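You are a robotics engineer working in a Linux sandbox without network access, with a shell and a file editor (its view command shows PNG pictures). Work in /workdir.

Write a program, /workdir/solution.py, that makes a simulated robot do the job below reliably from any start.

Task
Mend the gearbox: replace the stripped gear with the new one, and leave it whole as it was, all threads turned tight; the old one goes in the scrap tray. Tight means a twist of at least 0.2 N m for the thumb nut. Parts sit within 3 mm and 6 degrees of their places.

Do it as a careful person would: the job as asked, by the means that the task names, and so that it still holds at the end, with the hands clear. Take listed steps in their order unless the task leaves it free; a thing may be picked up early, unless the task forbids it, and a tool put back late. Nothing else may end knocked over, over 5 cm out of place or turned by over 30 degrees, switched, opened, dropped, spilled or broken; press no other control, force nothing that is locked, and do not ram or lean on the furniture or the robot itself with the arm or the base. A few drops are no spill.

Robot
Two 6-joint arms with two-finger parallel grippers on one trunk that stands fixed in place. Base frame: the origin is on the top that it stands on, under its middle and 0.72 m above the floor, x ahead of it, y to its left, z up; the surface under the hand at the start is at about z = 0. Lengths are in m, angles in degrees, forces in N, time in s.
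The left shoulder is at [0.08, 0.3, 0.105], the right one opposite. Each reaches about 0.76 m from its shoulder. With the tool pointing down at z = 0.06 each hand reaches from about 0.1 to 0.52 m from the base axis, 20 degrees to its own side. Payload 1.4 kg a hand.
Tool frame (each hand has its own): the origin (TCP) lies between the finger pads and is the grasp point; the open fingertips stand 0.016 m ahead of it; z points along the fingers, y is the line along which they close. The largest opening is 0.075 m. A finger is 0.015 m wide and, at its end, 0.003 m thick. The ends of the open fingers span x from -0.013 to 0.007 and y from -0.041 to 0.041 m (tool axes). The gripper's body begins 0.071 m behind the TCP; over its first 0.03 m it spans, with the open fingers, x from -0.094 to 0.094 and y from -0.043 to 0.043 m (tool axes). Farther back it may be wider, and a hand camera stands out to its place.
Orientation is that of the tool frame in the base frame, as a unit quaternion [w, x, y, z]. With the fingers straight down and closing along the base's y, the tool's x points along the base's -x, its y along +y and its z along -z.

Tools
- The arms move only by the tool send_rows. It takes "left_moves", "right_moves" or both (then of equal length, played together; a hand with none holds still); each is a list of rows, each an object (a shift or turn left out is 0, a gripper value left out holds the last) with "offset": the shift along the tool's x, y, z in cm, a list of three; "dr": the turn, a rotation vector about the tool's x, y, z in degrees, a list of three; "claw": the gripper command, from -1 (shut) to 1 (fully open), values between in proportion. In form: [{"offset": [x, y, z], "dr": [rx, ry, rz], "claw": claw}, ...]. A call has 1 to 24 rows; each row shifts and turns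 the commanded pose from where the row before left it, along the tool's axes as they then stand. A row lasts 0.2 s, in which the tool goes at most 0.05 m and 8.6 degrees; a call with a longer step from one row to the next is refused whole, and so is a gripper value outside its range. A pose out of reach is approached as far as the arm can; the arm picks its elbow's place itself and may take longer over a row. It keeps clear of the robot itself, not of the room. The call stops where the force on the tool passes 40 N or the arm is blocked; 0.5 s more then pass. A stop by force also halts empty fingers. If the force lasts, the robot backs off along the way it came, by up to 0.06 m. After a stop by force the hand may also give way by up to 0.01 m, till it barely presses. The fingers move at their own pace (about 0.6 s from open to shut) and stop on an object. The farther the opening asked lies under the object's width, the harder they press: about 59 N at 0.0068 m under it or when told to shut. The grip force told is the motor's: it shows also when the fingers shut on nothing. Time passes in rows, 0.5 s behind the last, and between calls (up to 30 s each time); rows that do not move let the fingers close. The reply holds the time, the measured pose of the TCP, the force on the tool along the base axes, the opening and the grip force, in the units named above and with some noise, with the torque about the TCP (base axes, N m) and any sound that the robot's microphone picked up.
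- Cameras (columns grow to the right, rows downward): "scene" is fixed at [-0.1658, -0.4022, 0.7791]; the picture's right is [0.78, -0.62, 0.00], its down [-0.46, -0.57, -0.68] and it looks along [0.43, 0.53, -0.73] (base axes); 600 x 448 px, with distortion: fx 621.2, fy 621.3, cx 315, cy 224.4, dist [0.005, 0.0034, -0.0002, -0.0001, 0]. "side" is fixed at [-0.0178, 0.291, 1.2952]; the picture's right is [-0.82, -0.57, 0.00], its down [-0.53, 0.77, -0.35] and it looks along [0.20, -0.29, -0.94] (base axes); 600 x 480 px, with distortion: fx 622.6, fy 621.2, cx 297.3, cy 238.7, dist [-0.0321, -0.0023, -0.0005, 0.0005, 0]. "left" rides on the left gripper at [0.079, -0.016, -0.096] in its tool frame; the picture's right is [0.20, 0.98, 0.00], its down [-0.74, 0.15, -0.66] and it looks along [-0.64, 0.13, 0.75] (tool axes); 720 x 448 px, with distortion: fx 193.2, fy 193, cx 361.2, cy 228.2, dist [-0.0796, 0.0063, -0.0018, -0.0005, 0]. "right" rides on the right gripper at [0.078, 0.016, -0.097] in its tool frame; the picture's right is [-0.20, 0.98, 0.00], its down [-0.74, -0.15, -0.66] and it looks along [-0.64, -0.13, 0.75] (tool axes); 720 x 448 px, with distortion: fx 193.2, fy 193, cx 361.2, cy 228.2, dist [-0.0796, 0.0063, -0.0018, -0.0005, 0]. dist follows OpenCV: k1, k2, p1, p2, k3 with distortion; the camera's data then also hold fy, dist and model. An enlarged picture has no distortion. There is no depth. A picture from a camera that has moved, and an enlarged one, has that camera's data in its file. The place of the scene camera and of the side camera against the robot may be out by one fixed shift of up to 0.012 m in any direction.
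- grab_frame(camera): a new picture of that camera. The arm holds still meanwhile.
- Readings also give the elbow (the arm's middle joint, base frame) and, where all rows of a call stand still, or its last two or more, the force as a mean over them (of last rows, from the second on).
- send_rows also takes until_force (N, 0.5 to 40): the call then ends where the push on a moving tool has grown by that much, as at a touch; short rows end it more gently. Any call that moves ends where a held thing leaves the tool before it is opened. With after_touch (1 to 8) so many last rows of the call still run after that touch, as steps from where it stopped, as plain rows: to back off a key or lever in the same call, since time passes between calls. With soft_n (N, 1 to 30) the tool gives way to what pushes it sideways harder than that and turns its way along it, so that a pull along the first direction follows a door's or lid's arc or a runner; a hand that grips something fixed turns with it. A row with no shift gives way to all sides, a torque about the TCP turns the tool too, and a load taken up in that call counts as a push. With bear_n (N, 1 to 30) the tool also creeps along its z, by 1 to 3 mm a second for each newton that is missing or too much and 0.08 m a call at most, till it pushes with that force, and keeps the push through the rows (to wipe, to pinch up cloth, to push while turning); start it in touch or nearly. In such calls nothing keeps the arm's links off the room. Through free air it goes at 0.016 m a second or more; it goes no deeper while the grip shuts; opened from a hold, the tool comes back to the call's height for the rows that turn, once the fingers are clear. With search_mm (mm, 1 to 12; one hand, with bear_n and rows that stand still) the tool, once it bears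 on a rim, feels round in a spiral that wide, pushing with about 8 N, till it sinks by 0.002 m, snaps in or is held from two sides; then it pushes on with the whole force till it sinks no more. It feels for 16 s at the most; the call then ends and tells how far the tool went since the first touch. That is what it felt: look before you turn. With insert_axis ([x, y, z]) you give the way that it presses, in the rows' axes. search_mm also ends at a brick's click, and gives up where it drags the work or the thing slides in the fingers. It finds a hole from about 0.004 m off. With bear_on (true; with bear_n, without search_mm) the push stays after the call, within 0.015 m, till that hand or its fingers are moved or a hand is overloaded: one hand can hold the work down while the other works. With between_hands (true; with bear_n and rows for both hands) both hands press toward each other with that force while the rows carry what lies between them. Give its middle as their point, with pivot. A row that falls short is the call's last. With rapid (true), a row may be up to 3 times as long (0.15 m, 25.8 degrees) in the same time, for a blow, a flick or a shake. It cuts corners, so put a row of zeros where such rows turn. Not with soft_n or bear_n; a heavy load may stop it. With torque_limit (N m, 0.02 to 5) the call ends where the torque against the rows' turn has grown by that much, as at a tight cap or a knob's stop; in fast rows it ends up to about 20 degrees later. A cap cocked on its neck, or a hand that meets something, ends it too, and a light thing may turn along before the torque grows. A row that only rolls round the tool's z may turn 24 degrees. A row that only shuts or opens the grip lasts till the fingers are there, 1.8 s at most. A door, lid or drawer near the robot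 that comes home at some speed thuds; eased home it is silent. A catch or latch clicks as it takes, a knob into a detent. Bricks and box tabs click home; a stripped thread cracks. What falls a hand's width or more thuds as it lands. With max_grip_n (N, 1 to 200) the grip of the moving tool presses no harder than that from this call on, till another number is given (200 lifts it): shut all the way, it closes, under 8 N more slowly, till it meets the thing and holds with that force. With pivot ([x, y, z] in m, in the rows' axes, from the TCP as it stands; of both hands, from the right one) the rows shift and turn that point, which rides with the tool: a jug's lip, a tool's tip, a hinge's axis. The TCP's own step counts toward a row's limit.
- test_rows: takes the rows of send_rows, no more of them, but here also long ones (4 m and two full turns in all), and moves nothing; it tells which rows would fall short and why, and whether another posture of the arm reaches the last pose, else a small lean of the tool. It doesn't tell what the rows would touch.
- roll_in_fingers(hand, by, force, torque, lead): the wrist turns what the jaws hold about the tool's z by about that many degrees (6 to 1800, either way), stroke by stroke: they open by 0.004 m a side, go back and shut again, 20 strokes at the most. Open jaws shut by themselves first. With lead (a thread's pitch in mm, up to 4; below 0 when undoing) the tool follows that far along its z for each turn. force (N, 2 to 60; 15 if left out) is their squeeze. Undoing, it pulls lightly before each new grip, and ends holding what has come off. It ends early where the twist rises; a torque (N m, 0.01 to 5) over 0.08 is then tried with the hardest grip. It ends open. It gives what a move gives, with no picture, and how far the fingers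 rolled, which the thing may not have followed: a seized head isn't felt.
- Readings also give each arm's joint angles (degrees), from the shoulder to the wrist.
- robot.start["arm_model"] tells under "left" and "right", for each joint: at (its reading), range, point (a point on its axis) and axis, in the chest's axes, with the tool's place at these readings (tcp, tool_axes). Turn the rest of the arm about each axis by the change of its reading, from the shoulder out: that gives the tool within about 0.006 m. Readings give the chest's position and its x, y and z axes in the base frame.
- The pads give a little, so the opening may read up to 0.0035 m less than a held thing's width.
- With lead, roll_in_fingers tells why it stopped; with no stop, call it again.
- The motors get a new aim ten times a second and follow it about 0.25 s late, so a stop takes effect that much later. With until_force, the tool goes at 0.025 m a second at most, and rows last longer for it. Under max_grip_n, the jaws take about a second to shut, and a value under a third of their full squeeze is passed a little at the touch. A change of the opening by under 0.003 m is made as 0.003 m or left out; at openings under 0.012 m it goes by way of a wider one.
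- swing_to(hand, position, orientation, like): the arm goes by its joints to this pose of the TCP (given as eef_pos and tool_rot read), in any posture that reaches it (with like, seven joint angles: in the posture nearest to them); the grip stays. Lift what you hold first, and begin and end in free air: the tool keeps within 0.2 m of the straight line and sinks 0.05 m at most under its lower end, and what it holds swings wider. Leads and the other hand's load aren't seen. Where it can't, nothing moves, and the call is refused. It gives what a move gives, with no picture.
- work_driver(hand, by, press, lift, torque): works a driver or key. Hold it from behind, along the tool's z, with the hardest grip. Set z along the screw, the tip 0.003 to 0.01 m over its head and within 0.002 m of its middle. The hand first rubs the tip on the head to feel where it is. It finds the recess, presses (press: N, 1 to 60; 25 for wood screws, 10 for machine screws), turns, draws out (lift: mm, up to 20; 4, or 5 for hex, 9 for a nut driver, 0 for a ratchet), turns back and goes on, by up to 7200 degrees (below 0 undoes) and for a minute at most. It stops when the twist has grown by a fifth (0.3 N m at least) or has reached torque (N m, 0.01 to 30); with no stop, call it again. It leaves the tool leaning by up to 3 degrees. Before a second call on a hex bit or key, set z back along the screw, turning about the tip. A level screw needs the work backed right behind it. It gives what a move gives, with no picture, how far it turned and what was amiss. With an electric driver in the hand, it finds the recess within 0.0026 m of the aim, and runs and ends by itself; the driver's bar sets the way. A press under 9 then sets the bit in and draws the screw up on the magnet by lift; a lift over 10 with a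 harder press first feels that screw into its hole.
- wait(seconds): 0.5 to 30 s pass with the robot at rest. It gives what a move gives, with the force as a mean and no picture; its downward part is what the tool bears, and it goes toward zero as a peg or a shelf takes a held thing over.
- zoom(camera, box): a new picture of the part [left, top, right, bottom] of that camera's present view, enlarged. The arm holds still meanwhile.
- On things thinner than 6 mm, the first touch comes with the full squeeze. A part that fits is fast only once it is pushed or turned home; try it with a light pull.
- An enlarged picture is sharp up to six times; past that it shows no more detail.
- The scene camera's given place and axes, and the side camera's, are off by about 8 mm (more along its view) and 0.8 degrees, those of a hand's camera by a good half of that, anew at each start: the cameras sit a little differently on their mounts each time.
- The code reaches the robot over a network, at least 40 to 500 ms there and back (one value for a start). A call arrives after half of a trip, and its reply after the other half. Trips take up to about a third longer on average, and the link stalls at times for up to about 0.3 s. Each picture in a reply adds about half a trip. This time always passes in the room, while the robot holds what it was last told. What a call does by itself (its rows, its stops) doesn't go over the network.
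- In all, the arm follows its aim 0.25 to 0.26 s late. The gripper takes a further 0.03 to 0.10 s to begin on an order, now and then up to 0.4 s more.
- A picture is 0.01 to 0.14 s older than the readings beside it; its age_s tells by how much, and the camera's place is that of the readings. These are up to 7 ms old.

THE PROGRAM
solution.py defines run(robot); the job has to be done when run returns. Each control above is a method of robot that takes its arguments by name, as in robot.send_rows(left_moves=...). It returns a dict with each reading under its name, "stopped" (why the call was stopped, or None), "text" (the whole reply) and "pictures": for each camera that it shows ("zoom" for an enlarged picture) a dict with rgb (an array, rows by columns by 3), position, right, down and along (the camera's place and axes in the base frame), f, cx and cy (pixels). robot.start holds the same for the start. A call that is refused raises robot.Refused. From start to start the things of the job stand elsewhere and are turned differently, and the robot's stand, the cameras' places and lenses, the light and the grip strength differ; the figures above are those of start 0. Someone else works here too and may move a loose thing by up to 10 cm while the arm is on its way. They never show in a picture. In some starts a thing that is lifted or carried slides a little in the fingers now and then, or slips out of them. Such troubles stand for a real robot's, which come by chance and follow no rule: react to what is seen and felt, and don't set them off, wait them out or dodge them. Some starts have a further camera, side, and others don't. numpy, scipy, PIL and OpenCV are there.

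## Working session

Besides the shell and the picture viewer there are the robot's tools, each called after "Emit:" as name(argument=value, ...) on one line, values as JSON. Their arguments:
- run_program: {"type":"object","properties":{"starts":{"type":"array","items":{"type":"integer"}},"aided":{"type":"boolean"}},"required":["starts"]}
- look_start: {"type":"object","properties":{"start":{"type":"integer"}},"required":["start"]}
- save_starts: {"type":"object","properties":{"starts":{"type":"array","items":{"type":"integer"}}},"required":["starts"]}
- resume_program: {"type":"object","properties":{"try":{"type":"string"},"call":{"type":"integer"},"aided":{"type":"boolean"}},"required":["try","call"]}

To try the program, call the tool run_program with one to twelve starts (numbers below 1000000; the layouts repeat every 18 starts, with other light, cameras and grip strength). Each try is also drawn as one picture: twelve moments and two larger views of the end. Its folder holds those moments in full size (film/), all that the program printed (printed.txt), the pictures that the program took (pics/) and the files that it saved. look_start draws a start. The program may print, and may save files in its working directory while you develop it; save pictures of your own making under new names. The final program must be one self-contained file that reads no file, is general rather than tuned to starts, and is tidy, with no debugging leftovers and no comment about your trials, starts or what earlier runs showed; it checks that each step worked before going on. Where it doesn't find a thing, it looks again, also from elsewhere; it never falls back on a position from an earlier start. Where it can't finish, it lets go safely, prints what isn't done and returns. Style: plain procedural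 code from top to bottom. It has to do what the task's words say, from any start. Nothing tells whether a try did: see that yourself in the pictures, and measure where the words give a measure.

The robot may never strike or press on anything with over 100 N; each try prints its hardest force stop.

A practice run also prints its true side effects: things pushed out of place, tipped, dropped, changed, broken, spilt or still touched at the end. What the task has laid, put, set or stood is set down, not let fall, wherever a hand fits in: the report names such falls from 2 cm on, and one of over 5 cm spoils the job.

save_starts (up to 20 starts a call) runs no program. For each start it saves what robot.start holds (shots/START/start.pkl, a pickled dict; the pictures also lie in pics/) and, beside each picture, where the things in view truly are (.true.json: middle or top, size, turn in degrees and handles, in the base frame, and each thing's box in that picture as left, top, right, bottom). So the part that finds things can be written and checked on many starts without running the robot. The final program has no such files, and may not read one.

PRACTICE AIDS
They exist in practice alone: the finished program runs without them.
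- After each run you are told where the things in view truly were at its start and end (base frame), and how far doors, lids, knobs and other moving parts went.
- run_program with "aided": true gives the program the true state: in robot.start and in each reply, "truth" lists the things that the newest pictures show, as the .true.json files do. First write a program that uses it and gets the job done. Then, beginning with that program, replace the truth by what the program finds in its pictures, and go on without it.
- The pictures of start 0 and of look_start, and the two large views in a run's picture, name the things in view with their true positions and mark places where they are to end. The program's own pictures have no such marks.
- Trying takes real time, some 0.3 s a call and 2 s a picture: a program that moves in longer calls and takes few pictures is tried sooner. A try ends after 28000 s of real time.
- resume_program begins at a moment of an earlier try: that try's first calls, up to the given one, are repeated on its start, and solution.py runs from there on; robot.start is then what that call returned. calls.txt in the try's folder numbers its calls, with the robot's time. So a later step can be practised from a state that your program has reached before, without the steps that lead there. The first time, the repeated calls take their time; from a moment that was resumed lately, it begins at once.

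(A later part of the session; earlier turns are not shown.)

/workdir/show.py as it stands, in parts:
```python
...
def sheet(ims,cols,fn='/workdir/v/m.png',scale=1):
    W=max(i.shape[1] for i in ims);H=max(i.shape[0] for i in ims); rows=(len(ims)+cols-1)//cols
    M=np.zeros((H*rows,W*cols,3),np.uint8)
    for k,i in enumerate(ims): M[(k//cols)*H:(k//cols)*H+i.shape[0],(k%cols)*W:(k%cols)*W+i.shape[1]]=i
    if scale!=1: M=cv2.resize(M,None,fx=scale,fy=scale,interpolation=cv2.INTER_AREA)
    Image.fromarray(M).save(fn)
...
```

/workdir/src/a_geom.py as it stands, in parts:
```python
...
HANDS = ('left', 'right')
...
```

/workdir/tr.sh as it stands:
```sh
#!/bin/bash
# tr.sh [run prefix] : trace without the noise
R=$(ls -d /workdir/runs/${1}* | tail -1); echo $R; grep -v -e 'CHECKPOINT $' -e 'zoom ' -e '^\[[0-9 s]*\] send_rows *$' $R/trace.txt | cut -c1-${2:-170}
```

```bash
cd /workdir && ./tr.sh 022 150 | grep -v -e 'fit look_at_seat' -e 'fit look_at_box' | tail -82; grep -a 'shaft_turn' runs/022_start4/trace.txt
```

```text
/workdir/runs/022_start4
[832 0s] CHECKPOINT holding motor
[837 1412s]   fit look_in_hand:motor p837 share 0.76 good 93 [ 0.12  0.19 -0.05  0.08 -0.11 -0.02]
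[837 1412s] line up motor [ 3.16 -2.26 38.69 -0.25 -0.51 -0.06]
[839 1418s] line up motor [ 0.34  1.44 37.25 -0.09 -0.38  0.15]
[841 1422s] line up motor [ 0.12  0.14 39.21 -0.11 -0.2   0.25]
[842 1424s] lower 28.209637352431617 [ 0.64 -0.9  27.51  0.06 -0.04 -0.3 ] [3.9 3.4 0.1]
[843 1426s] lower 16.51038755751166 [ 1.11 -0.63 15.41  0.05 -0.03 -0.41] [ 1.9  2.7 -1.1]
[844 1427s] lower 4.4056859105076995 [ 0.19 -0.06  5.42  0.22  0.17 -0.4 ] [ 2.2  3.2 -0.3]
[845 1428s] lower -3.0 [ 0.16 -0.01  1.51  0.23  0.17 -0.39] [1.6 1.6 3.1]
[845 1428s] HEIGHT 1.5053189961716922
[846 1430s] bear 6.0 [ 0.63 -0.05  0.59  0.11 -0.03 -0.46] [-0.4 -0.1  5.5]
[847 1432s] bear 10.0 [ 0.55 -0.23  0.15  0.07 -0.06 -0.41] [0.3 1.4 9.3]
[848 1434s] bear 14.0 [ 0.71 -0.36 -0.5   0.05 -0.13 -0.39] [-0.6  0.1 12.6]
[849 1436s] bear 18.0 [ 1.22 -0.1  -0.95  0.01 -0.14 -0.4 ] [-1.6  0.3 16.1]
[850 1438s] send_rows  heard: snap
[850 1438s] bear 22.0 [ 0.4  -0.17 -2.2  -0.06 -0.14 -0.37] [-0.7 -0.4 20.1]
[851 1440s] bear 26.0 [ 1.03 -0.23 -3.14 -0.18 -0.1  -0.44] [-1.2  0.8 25.4]
[852 1442s] bear 26.0 [-1.35 -1.02  0.78 -0.09  0.33 -0.39] [-0.3  0.6 -2.4]
[854 1442s]   fit look_in_hand:motor p854 share 0.77 good 95 [-0.09 -0.09 -0.   -0.08  0.07  0.33]
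[854 1442s] seen [ 0.01 -0.45  0.59 -0.06  0.07 -0.08]
[855 1442s]   snap scene
[860 1447s] rise motor 0.5604103938693095 0.691101658800957
[860 1447s] True
[860 1447s] CHECKPOINT motor
[863 1454s]   fit look_at_part:spool p863 share 0.01 good 1 [-0.28 -0.13 -0.39  0.08  0.08 29.98]
[863 1454s] missing
[866 1458s]   fit look_at_part:spool p866 share 0.85 good 128 [ 3.57 -8.59 -0.77  0.02  0.18 30.06]
[866 1458s] reach spool 0.029 [-9.94 -2.61 -4.02  0.53 -0.11 30.23]
[868 1460s]   fit look_at_part:spool p868 share 0.80 good 123 [ 0.16 -0.13  0.7  -0.    0.14  0.38]
[868 1460s] reach spool 0.029 [-0.03  1.88  1.92 -0.23 -0.    0.4 ]
[870 1462s]   fit look_at_part:spool p870 share 0.84 good 127 [-0.52  0.44 -0.48  0.06  0.25 -0.25]
[870 1462s] reach spool 0 [ 1.08 -2.24 -2.8   0.07  0.05 -0.23]
[872 1463s]   fit look_at_part:spool p872 share 0.85 good 129 [ 0.5   0.21  0.63 -0.04  0.23  0.22]
[872 1463s] reach spool 0 [ 0.72  0.12  0.63 -0.08  0.13  0.31]
[874 1467s] lifted [-0.09  0.19  0.82 -0.23 -0.01  0.32] [ 0.8 -0.2 -1.8] 0.0414
[875 1467s]   fit look_in_hand:spool p875 share 0.80 good 105 [-0.45  0.23 -0.46  0.07  0.3  -0.49]
[875 1467s] CHECKPOINT holding spool
[879 1473s]   fit shaft_turn p879 share 0.00 good 0 [0. 0. 0. 0. 0. 0.]
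[879 1473s] SHAFT 0.0
[883 1476s]   fit look_in_hand:spool p883 share 0.85 good 111 [-0.08 -0.01  0.01 -0.01  0.03  0.32]
[883 1476s] line up spool [-1.78 -0.48 26.22 -0.06  0.15  0.54]
[885 1481s] line up spool [-1.3   1.28 25.23  0.39  0.25  0.14]
[887 1486s] line up spool [ 0.43  0.71 24.46  0.16 -0.13 -0.25]
[889 1490s] line up spool [-0.38 -0.59 25.36 -0.1   0.08  0.22]
[890 1492s] lower 14.360944603344285 [-0.14 -0.12 15.81  0.07 -0.01 -0.  ] [2.  0.8 5.4]
[891 1494s] lower 4.808517896513872 [ 0.21 -0.29 15.11  0.62 -0.01 -0.18] [2.1 0.7 9.4]
[891 1494s] HEIGHT 15.108978991418029
[892 1496s] bear 6.0 [ 0.35  0.15 14.91 -0.08 -0.02 -0.31] [-1.2 -0.2  7.6]
[893 1498s] bear 10.0 [ 0.32  0.1  14.42  0.01 -0.01 -0.31] [ 1.7  0.7 14.2]
[894 1500s] bear 14.0 [ 0.32 -0.23 14.14 -0.05  0.02 -0.34] [ 0.8  0.3 17. ]
[895 1502s] bear 18.0 [ 0.43 -0.13 13.28  0.04 -0.01 -0.23] [-0.3  0.2 19.8]
[896 1504s] bear 22.0 [ 0.37 -0.33 12.81  0.05  0.03 -0.26] [ 0.5 -0.6 24.9]
[897 1506s] bear 26.0 [-0.08 -0.49 11.48 -0.01  0.09 -0.3 ] [-1.2 -0.7 26.2]
[898 1508s] bear 30.0 [-0.46 -1.58  8.81 -0.46  0.12 -0.26] [ 0.5  0.9 30.5]
[899 1510s] bear 34.0 [ 0.27 -1.69  7.43 -0.1   0.12 -0.29] [-2.8 -0.1 34.3]
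[900 1511s] bear 34.0 [ 0.45 -0.24 15.21  1.01  0.04 -0.27] [-0.5  0.5  5. ]
[902 1511s]   fit look_in_hand:spool p902 share 0.87 good 114 [ 0.04 -0.02  0.03 -0.03 -0.05  0.03]
[902 1511s] seen [-0.12 -0.23 15.96  0.91  0.02 -0.09]
[903 1511s]   snap scene
[908 1516s] False
[908 1516s] CHECKPOINT spool
[879 1473s]   fit shaft_turn p879 share 0.00 good 0 [0. 0. 0. 0. 0. 0.]
```

```bash
cd /workdir
cat dev/x5.py | head -30; python3 - <<'E'
exec(open('/workdir/show.py').read().split("if __name__")[0])
V=pickle.load(open('runs/012_start23/views.pkl','rb'))
print([list(v['pic'].keys()) for v in V][:1])
sheet([v['pic']['rgb'] for v in V],2,scale=.8)
E
```

```text
def run(robot):
    try:
        world = new_world(spy(robot)); DBG['world'] = world
        views = []
        for arm in world['arms'].values():
            T = aim_of(arm)
            glide(world, arm, pointing_down(T[0, 3] - .01, T[1, 3], .175, 0, .2), pointing_down(.27, .36 * arm['side'], .19, 0, .25))
            locate_camera(world, arm)
        for arm in world['arms'].values():
            s = arm['side']
            for P in (pointing_down(.27, .36 * s, .19, .2 * s, .25), pointing_down(.25, .14 * s, .19, -.3 * s, .25), pointing_down(.22, .3 * s, .19, -1. * s, .25)):
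                glide(world, arm, P)
                pic = world['robot'].grab_frame(camera=arm['hand'])['pictures'][arm['hand']]
                views.append({'pic': pic, 'camera': tool_pose(arm) @ arm['mount'], 'mount': arm['mount'], 'opening': arm['opening'], 'hand': arm['hand'], 'q': arm['q'].copy()})
        pickle.dump(views, open('views.pkl', 'wb'))
        arm = world['arms']['right']
        rec = []
        glide(world, arm, pointing_down(.25, -.5, .18), pointing_down(.25, -.5, .04), claw=-1)
        glide(world, arm, pointing_down(.25, -.5, .0), pace=.02, until_force=5)
        sync(world, arm)
        glide(world, arm, raised(aim_of(arm), -.01), pace=.02)
        q0 = arm['sent'].copy()
        for j, size in enumerate((1, .7, .7, 2, 2, 3)):
            for a in (1, -1, 0):
                play(world, arm, [q0 + a * size * DEG * np.eye(6)[j]], lead=False)
                r = call(world, 'wait', seconds=.6)
                rec.append((arm['sent'].copy(), arm['q'].copy(), np.r_[r['right_mean force'], r['right_torque']]))
        glide(world, arm, pointing_down(.25, -.5, .08))
[['position', 'right', 'down', 'along', 'f', 'cx', 'cy', 'fy', 'dist', 'model', 'age_s', 'rgb', 'n', 'file']]
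```

View /workdir/v/m.png

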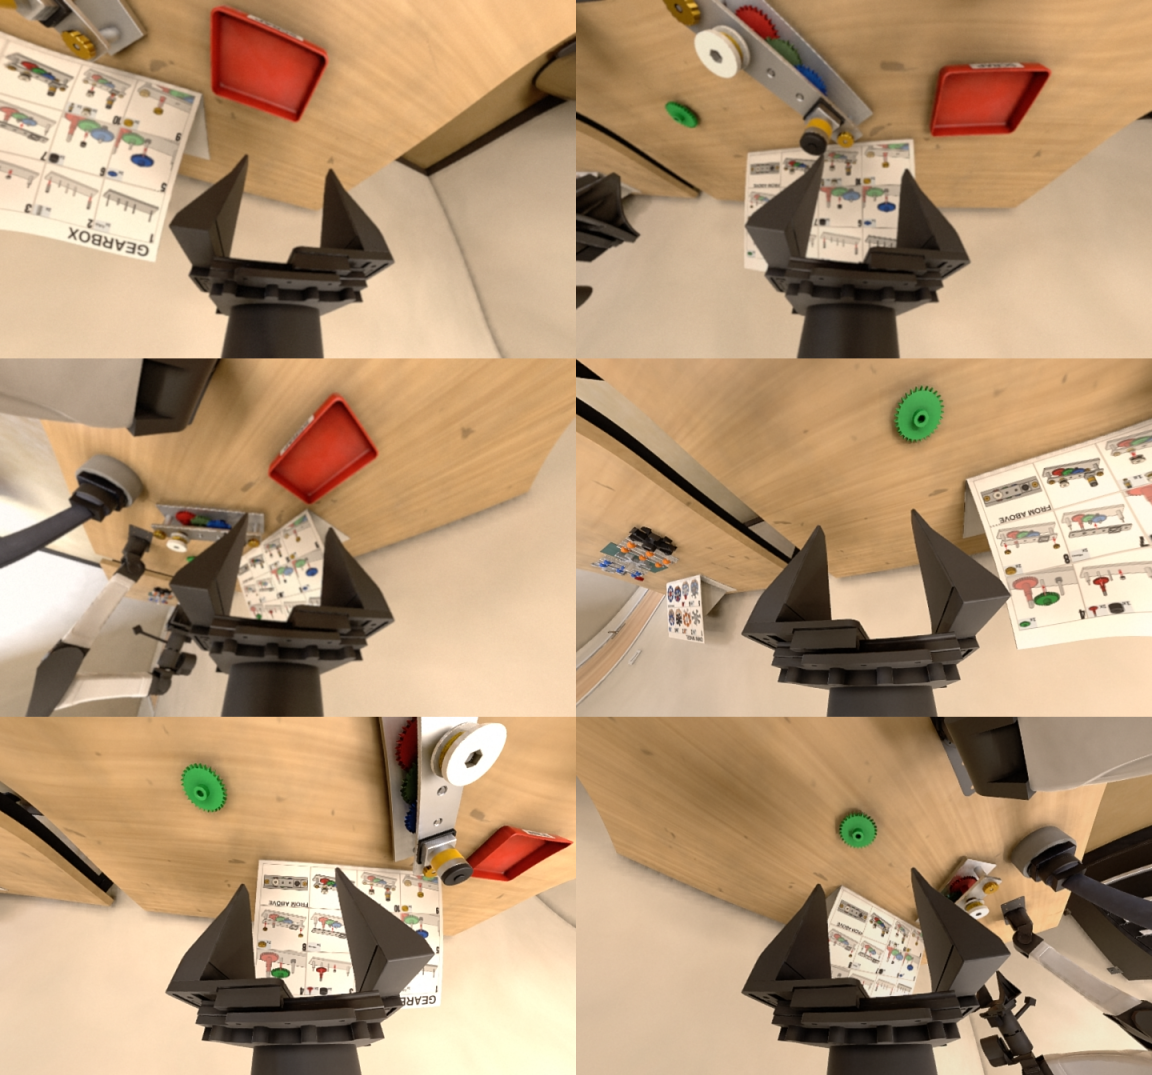

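```bash
cd /workdir && cat > /tmp/a.py <<'E'
exec(open('/workdir/show.py').read().split("if __name__")[0])
# colour statistics on painted model points in logged pictures
from collections import defaultdict
for s in range(18):
    st=pickle.load(open('shots/%d/start.pkl'%s,'rb'))
    out=[]
    for h in HANDS:
        p=st['pictures'][h]; L=np.log(cv2.GaussianBlur(p['rgb'].astype(np.float32),(0,0),1)+8)[:150].reshape(-1,3)
        a,b=L[:,0]-L[:,1],L[:,2]-L[:,1]; m=(a>.1)&(a<.5)&(b<-.22)&(b>-.9)
        out.append('a %s b %s l %s'%(np.percentile(a[m],[5,50,95]),np.percentile(b[m],[5,50,95]),np.percentile(L[m,1],[5,50,95]).round(1)))
    if s%2==0: print(s,*out)
V=pickle.load(open('runs/012_start23/views.pkl','rb'))
ims=[]
def ab(rgb):
    L=np.log(cv2.GaussianBlur(rgb.astype(np.float32),(0,0),.7)+8); a,b=L[...,0]-L[...,1],L[...,2]-L[...,1]
    m=(a>.1)&(a<.5)&(b<-.22)&(b>-.9); m[150:]=0
    return a-np.median(a[m]),b-np.median(b[m]),L[...,1]-np.median(L[...,1][m])
for rgb in (V[1]['pic']['rgb'],np.array(Image.open('runs/013_start4/p0292.png')),np.array(Image.open('runs/014_start4/p0500.png')),V[4]['pic']['rgb']):
    a,b,l=ab(rgb); P=np.full((448,448,3),30,np.uint8)
    u=np.clip(224+a*130,0,447).astype(int); v=np.clip(224-b*130,0,447).astype(int); P[v,u]=rgb
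    for k in np.arange(-1.5,1.6,.5): P[int(224-k*130),::4]=255; P[::4,int(224+k*130)]=255
    ims.append(np.hstack([rgb[:448,:720] if rgb.shape[0]>=448 and rgb.shape[1]>=720 else cv2.resize(rgb,(720,448)),P]))
sheet(ims,2,scale=.7)
E
python3 /tmp/a.py
```

```text
0 a [0.2  0.22 0.28] b [-0.55 -0.37 -0.33] l [4.2 4.9 5. ] a [0.23 0.24 0.27] b [-0.48 -0.38 -0.34] l [4.6 5.  5. ]
2 a [0.21 0.23 0.27] b [-0.5  -0.44 -0.36] l [4.3 4.8 4.9] a [0.21 0.23 0.27] b [-0.55 -0.41 -0.36] l [4.8 5.1 5.2]
4 a [0.23 0.25 0.33] b [-0.69 -0.41 -0.33] l [4.2 4.9 5. ] a [0.2  0.22 0.25] b [-0.47 -0.39 -0.33] l [4.6 5.  5.1]
6 a [0.17 0.18 0.25] b [-0.4  -0.34 -0.29] l [4.6 5.1 5.2] a [0.2  0.22 0.24] b [-0.42 -0.34 -0.29] l [4.9 5.1 5.2]
8 a [0.16 0.18 0.2 ] b [-0.39 -0.33 -0.29] l [4.7 5.1 5.2] a [0.16 0.18 0.27] b [-0.75 -0.36 -0.32] l [4.1 5.  5.1]
10 a [0.13 0.14 0.19] b [-0.5  -0.34 -0.31] l [4.7 5.1 5.2] a [0.16 0.18 0.21] b [-0.45 -0.36 -0.31] l [4.7 4.9 5. ]
12 a [0.18 0.24 0.3 ] b [-0.73 -0.46 -0.3 ] l [4.3 4.8 4.9] a [0.18 0.25 0.28] b [-0.58 -0.42 -0.33] l [4.3 4.8 4.9]
14 a [0.15 0.16 0.18] b [-0.33 -0.28 -0.25] l [4.8 5.1 5.3] a [0.14 0.16 0.18] b [-0.33 -0.29 -0.26] l [4.9 5.  5.1]
16 a [0.16 0.18 0.23] b [-0.47 -0.36 -0.3 ] l [4.5 5.  5.1] a [0.17 0.19 0.23] b [-0.55 -0.38 -0.33] l [4.4 5.  5.1]
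```

View /workdir/v/m.png

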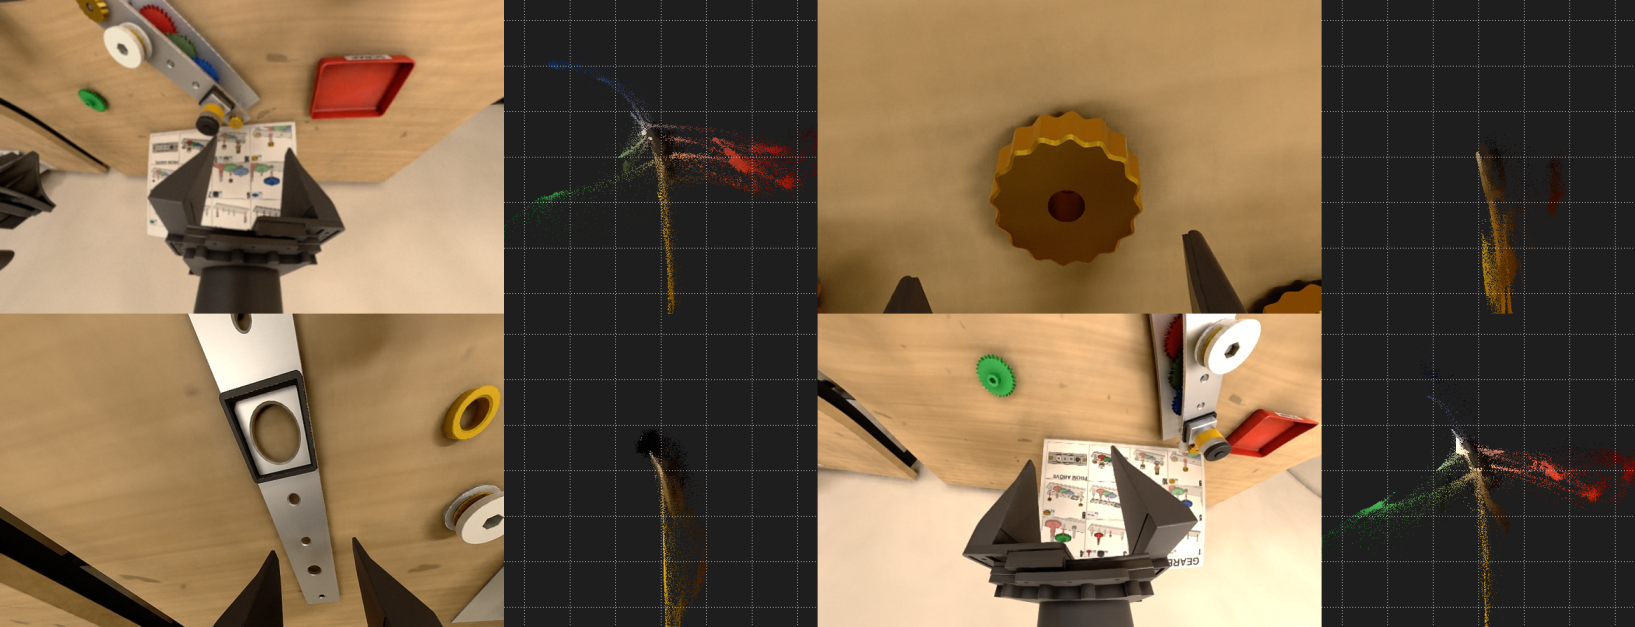

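```bash
cd /workdir; ls; ls src dev runs | head -100; wc -l src/*.py dev/*.py
```

```text
X3.pkl
__pycache__
an.py
an2.py
build.sh
bundle.py
bundle2.py
bundleE.pkl
dev
draw.py
exp_base.py
fing.pkl
fing.py
kin.py
kp.py
lay.py
model0.py
model_p.json
model_t.txt
mont.py
old
pics
plot.py
runs
rz.py
shots
show.py
solution.py
src
start0
tab.py
tr.sh
v
vis.py
dev:
debug.py
rough.py
x1.py
x10.py
x2.py
x3.py
x4.py
x5.py
x6.py
x7.py
x8.py
x9.py

runs:
002_start2
003_start1
003_start4
004_start3
005_start3
006_start6
007_start4
008_start21
008_start22
008_start24
009_start4
010_start4
012_start23
013_start4
014_start4
015_start4
016_start4
017_start4
018_start4
019_start4
020_start4
021_start4
022_start4

src:
a_geom.py
b_shapes.py
c_parts.py
d_vision.py
e_arm.py
f_plan.py
g_work.py
h_fit.py
  130 src/a_geom.py
   82 src/b_shapes.py
   88 src/c_parts.py
  147 src/d_vision.py
  366 src/e_arm.py
  116 src/f_plan.py
  157 src/g_work.py
  133 src/h_fit.py
   94 dev/debug.py
   72 dev/rough.py
   79 dev/x1.py
   49 dev/x10.py
   25 dev/x2.py
   49 dev/x3.py
   36 dev/x4.py
   33 dev/x5.py
   35 dev/x6.py
   29 dev/x7.py
   34 dev/x8.py
   23 dev/x9.py
 1777 total
```

```bash
cd /workdir; cat src/a_geom.py src/b_shapes.py src/c_parts.py
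```

```text
"""Mends the winch gearbox: strips it down, swaps the green gear and builds it up again.

Every hand camera is first located against its own fingers. Edge models of the parts are then
fitted to its pictures, which gives the true place of the hand against the gearbox and of the
part in the hand. Model sizes are in mm, everything else is in m and radians.
"""
import cv2
import numpy as np
from scipy.spatial import ConvexHull
from scipy.spatial.transform import Rotation

MM = 0.001
DEG = np.pi / 180
HANDS = ('left', 'right')
JOINTS = [0, 1, 3, 4, 5, 6]
EYE = np.eye(4)


# ---------------------------------------------------------------- poses and arm kinematics

def turn(vector):
    return cv2.Rodrigues(np.array(vector, float))[0]


def pose(R, p):
    T = np.eye(4)
    T[:3, :3] = R
    T[:3, 3] = p
    return T


def shift(x=0., y=0., z=0., yaw=0.):
    return pose(turn([0, 0, yaw]), [x, y, z])


def inv(T):
    return pose(T[:3, :3].T, -T[:3, :3].T @ T[:3, 3])


def apply(T, points):
    return np.asarray(points) @ T[:3, :3].T + T[:3, 3]


def twist(v):
    return pose(turn(v[3:]), v[:3])


def untwist(T):
    return np.r_[T[:3, 3], Rotation.from_matrix(T[:3, :3]).as_rotvec()]


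def yaw_of(T):
    return np.arctan2(T[1, 0] - T[0, 1], T[0, 0] + T[1, 1])


def tilt_of(T):
    return np.arccos(np.clip(T[2, 2], -1, 1))


def wrap(angle, period=2 * np.pi):
    return (angle + period / 2) % period - period / 2


def raised(T, height):
    return shift(z=height) @ T


def pointing_down(x, y, z, yaw=0., pitch=0.):
    """Tool pose; at yaw 0 the camera is on the robot's side, and pitch leans the fingers away from it."""
    return pose(turn([0, 0, yaw]) @ turn([0, np.pi - pitch, 0]), [x, y, z])


def forward(arm, q):
    """Tool poses and Jacobians for rows of joint angles."""
    R = np.tile(np.eye(3), (len(q), 1, 1))
    p = np.zeros((len(q), 3))
    axes, points = [], []
    for i in range(6):
        axis, point = arm['axis'][i], arm['point'][i]
        K = np.cross(np.eye(3), axis)
        angle = (q[:, i] - arm['at'][i])[:, None, None]
        axes.append(R @ axis)
        points.append(R @ point + p)
        R = R @ (np.eye(3) + np.sin(angle) * K + (1 - np.cos(angle)) * (K @ K))
        p = points[-1] - R @ point
    T = np.tile(EYE, (len(q), 1, 1))
    T[:, :3, :3] = R @ arm['tool'][:3, :3]
    T[:, :3, 3] = R @ arm['tool'][:3, 3] + p
    axes, points = np.stack(axes, 2), np.stack(points, 2)
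    return T, np.concatenate([np.cross(axes, T[:, :3, 3, None] - points, axis=1), axes], 1)


def tool_at(arm, q):
    return forward(arm, q[None])[0][0]


def pose_errors(goals, T):
    spin = Rotation.from_matrix(goals[:, :3, :3] @ T[:, :3, :3].transpose(0, 2, 1)).as_rotvec()
    return np.c_[goals[:, :3, 3] - T[:, :3, 3], spin]


def inverse(arm, goals, seed=None, margin=DEG):
    """True joint angles for tool poses. At a joint's end the orientation gives way, not the place."""
    goals = np.asarray(goals)
    low = arm['range'][:, 0] + arm['offset'] + margin
    high = arm['range'][:, 1] + arm['offset'] - margin
    if seed is None:
        away = goals[:, :2, 3] - 0.044 * goals[:, :2, 0] - arm['point'][0, :2]
        bearing = np.arctan2(away[:, 1], away[:, 0])
        roll = wrap(np.arctan2(-goals[:, 0, 1], goals[:, 1, 1]) - bearing)
        seed = np.tile(np.array([0, 20, 90, 70, 90, 0]) * DEG, (len(goals), 1))
        seed[:, 0] = bearing * np.sign(arm['axis'][0, 2])
        seed[:, 5] = roll * np.sign(arm['axis'][5, 2])
    q = np.clip(np.broadcast_to(seed, (len(goals), 6)), low, high)
    weight = np.array([1, 1, 1, .02, .02, .02])
    for _ in range(25):
        T, J = forward(arm, q)
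        error = pose_errors(goals, T) * weight
        J = J * weight[:, None]
        free = np.ones(q.shape, bool)
        for _ in range(2):
            A = J * free[:, None]
            At = A.transpose(0, 2, 1)
            step = np.linalg.solve(At @ A + 1e-6 * np.eye(6), At @ error[..., None])[..., 0]
            free &= ~((q <= low) & (step < 0) | (q >= high) & (step > 0))
        largest = np.abs(step).max(1, keepdims=True)
        q = np.clip(q + step * np.minimum(1, .3 / (largest + 1e-12)), low, high)
        if largest.max() < 1e-5:
            break
    return q, pose_errors(goals, forward(arm, q)[0])


# ---------------------------------------------------------------- shapes
# A shape is a list of features: edges (points and directions), cylinder flanks and convex solids.

def circle(r, z, x=0., count=24, phase=0.):
    angle = phase + np.arange(count) * 2 * np.pi / count
    return np.c_[x + r * np.cos(angle), r * np.sin(angle), np.full(count, z)]


def line(corners, step=2., closed=False):
    corners = np.asarray(corners, float)
    if closed:
        corners = np.vstack([corners, corners[:1]])
    points, directions = [], []
    for a, b in zip(corners[:-1], corners[1:]):
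        length = np.linalg.norm(b - a)
        count = max(1, round(length / step))
        points.append(a + (b - a) * ((np.arange(count) + .5) / count)[:, None])
        directions.append(np.tile((b - a) / length, (count, 1)))
    return {'points': np.vstack(points) * MM, 'directions': np.vstack(directions)}


def ring(r, z, x=0., count=48):
    points = circle(r, z, count=count)
    return {'points': (points + [x, 0, 0]) * MM, 'directions': np.cross([0, 0, 1], points) / r}


def frame(a, b, z, x=0., cut=0., step=2.):
    edge = line([[a, b, z], [-a, b, z], [-a, -b, z], [a, -b, z]], step, True)
    keep = (np.abs(edge['points'][:, :2]) < np.array([a - cut, b - cut]) * MM).any(1)
    return {'points': edge['points'][keep] + [x * MM, 0, 0], 'directions': edge['directions'][keep]}


def flank(r, z0, z1, x=0.):
    return {'flank': np.array([r, z0, z1, x]) * MM}


def solid(corners):
    corners = np.asarray(corners, float) * MM
    return {'planes': np.unique(ConvexHull(corners).equations.round(7), axis=0)}


def drum(r, z0, z1, x=0.):
    feature = solid(np.vstack([circle(r - .15, z0 + .15, x), circle(r - .15, z1 - .15, x)]))
    levels = np.linspace(z0, z1, 2 + int((z1 - z0) / 10))
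    feature['skin'] = np.vstack([circle(r, z, x, int(6 + r)) for z in levels]) * MM
    return feature


def slab(a, b, z0, z1, x=0.):
    feature = solid([[x + i * (a - .15), j * (b - .15), z]
                     for i in (-1, 1) for j in (-1, 1) for z in (z0 + .15, z1 - .15)])
    feature['skin'] = frame(a, b, z1, x, step=6.)['points']
    return feature


def on_finger(side, opening, points):
    return [[x, side * (opening / 2 / MM + y), z] for x, y, z in points]


def finger_shape(opening):
    """The edges of the finger ends that the hand camera sees."""
    outline = (((-2.5, 0, 16), (5.5, 0, 16)), ((7, .5, 15.2), (7, 2.2, 15.2)), ((-5, 0, 14.3), (-25, 0, -7.5)),
               ((7, 2.95, 13.5), (7, 7.6, -12)), ((7.3, 9.3, -17), (7.7, 19.5, -41.7)))
    core = [(x, y, z) for z, back, thick in ((15, -3, 2), (-12, -28, 7)) for x in (back, 6.6) for y in (.3, thick)]
    shape = []
    for side in (-1, 1):
        shape += [line(on_finger(side, opening, edge), .5 if edge[0][2] > 15 else 1.5) for edge in outline]
        shape.append(solid(on_finger(side, opening, core)))
    return shape


def hand_shape(opening, grow=0.):
    """Solids of the fingers and of the gripper's body."""
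    shape = [slab(52, 60, -230, -71, -42)]
    for side in (-1, 1):
        for levels in (((16 + grow, -4, 3), (-13, -30, 8)), ((-13, -30, 8), (-71, -82, 32))):
            corners = [(x, y, z) for z, back, thick in levels
                       for x in (back - grow, 7.5 + grow) for y in (-grow, thick + grow)]
            shape.append(solid(on_finger(side, opening, corners)))
    return shape


# ---------------------------------------------------------------- the parts
# The gearbox's x axis runs from the motor to the spool; each part's origin is the middle of its foot.

X_NUT, X_MOTOR, X_BLUE, X_GREEN, X_RED = 112., -67., -24.5, 18., 60.5


def toothed(profile, count, z, step):
    """An outline that repeats a profile of (angle in degrees, radius) count times."""
    corners = [[r * np.cos(a), r * np.sin(a), z] for k in range(count)
               for a, r in ((angle * DEG + 2 * np.pi * k / count, r) for angle, r in profile)]
    return line(corners, step, True)


BASE = [frame(129.6, 39.6, 14.3), slab(130, 40, 0, 14),
        ring(27.6, 23.1, X_RED, 72), drum(27.3, 14, 22.4, X_RED), flank(8.8, 26, 53, X_RED),
        drum(8.9, 22, 55, X_RED), drum(7.3, 55, 74.5, X_RED), drum(5.8, 75, 93, X_RED),
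        ring(8, 24.2, X_BLUE, 24), drum(8, 14, 24, X_BLUE)]
for x_pin in (-X_NUT, X_NUT):
    BASE += [flank(8, 16, 54, x_pin), ring(7.9, 56.7, x_pin, 32), ring(4.2, 56.7, x_pin, 24),
             ring(2, 76.7, x_pin, 16), drum(7.9, 14, 56, x_pin), drum(2.7, 56, 76, x_pin)]
for x_pin in (X_BLUE, X_GREEN):
    BASE += [ring(3, 63.7, x_pin, 20), ring(4.1, 62.1, x_pin, 24), flank(4, 26, 60, x_pin),
             drum(4, 14, 62.4, x_pin)]
SHAFT_HEX = [line(circle(4.2, 94.5, count=6), 1., True), line(circle(6.3, 92, count=6), 1., True)]
SHAFT_HEX += [line([corner, corner + [0, 0, 14]], 1.5) for corner in circle(6.3, 77, count=6)]

COVER = [frame(127.8, 23.7, 7.4, cut=4.6), frame(127.9, 24.1, 0.9, cut=4.6), slab(128, 24, 0.4, 7.2),
         frame(23.5, 23.5, 14.1, X_MOTOR, 3), frame(23.4, 23.4, 7.4, X_MOTOR, 3),
         slab(22.6, 22.6, 7, 13.8, X_MOTOR), ring(8.7, 7.5, X_RED, 32),
         ring(5.5, 7.5, X_BLUE, 24), ring(5.5, 7.5, X_GREEN, 24)]
SPOOL = [ring(21, 25.7, count=64), ring(21.1, 18.6), ring(21.1, 0.6), drum(21, 19, 25.4), drum(21, 0.5, 3.5),
         drum(17, 3.5, 19)]
SPOOL_HEX = [line(circle(6.8, 25.7, count=6), 1., True)]
MOTOR = [ring(16.6, 93.1), flank(17.1, 50, 91), ring(17.1, 85.8), ring(17.1, 75.1), ring(17.1, 57.4),
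         drum(16.6, 47, 92.8), drum(17, 47, 92), slab(18.7, 18.7, 29, 46.5), drum(14, 0, 29)]
MOTOR_BLOCK = [frame(18.2, 18.2, 47.5, cut=2)]
COLLAR = [ring(11.9, 10), ring(11.8, 0.7), ring(8.4, 10.5), flank(11.8, 1.5, 9), drum(11.9, 0.8, 9.9)]
SPACER = [ring(8.1, 9.7), ring(8.1, 0.4), ring(5.3, 10.3, count=32), flank(8, 1.5, 9), drum(7.9, 0.7, 10.2)]
NUT = [ring(3.4, 14.5, count=24), drum(12.2, 3, 13.9)]
NUT_LOBES = [toothed(((0, 13.6), (7, 12.4), (15.5, 12.4)), 16, 14.5, 1.2)]
GEAR = [ring(9, 30.8), ring(5.3, 31.4, count=32), flank(8.8, 21, 30), ring(27.6, 19.3, count=120),
        drum(8.9, 19, 30.8), drum(27.3, 10, 18.8), drum(14, 0, 10)]


def part_kind(body, detail, period, seat, entry, width, tip, height, radius, free=True):
    """detail: edges that repeat every period degrees; seat: x and z in the gearbox; entry: height of its
    foot when it comes clear; width and tip: where it is gripped; free: any turn about z will do."""
    return {'body': body, 'detail': detail, 'period': period * DEG, 'seat': shift(seat[0] * MM, 0, seat[1] * MM),
            'entry': entry * MM, 'width': width * MM, 'tip': tip * MM, 'height': height * MM,
            'radius': radius * MM, 'free': free}


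KINDS = {
    'spool': part_kind(SPOOL, SPOOL_HEX, 60, (X_RED, 75), 94.5, 42, 9, 26, 21, False),
    'motor': part_kind(MOTOR, MOTOR_BLOCK, 90, (X_MOTOR, 34), 70, 34, 58, 96, 27, False),
    'collar': part_kind(COLLAR, [], 360, (X_RED, 63), 94.5, 24, 3, 10, 12),
    'nut by the motor': part_kind(NUT, NUT_LOBES, 22.5, (-X_NUT, 63), 77, 27.5, 8, 14, 14),
    'nut by the spool': part_kind(NUT, NUT_LOBES, 22.5, (X_NUT, 63), 77, 27.5, 5, 14, 14),
    'cover': part_kind(COVER, [], 360, (0, 56), 94.5, 48, 1, 14, 130, False),
    'spacer': part_kind(SPACER, [], 360, (X_GREEN, 45), 64, 16, 3, 10, 8),
    'blue gear': part_kind(GEAR, [], 360, (X_BLUE, 24), 64, 18, 23, 31, 32),
    'stripped gear': part_kind(GEAR, [], 360, (X_GREEN, 14), 64, 18, 23, 31, 32),
    'new gear': part_kind(GEAR, [], 360, (X_GREEN, 14), 64, 18, 23, 31, 32),
}


def seated(shape, seat):
    """A part's shape in the gearbox's frame."""
    move = seat[:3, 3]
    moved = []
    for feature in shape:
        feature = dict(feature)
        for key in ('points', 'skin'):
            if key in feature:
                feature[key] = feature[key] + move
        if 'flank' in feature:
            feature['flank'] = feature['flank'] + [0, move[2], move[2], move[0]]
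        if 'planes' in feature:
            planes = feature['planes']
            feature['planes'] = np.c_[planes[:, :3], planes[:, 3] - planes[:, :3] @ move]
        moved.append(feature)
    return moved


def skin_of(shape):
    return np.vstack([feature['skin'] for feature in shape if 'skin' in feature])
```

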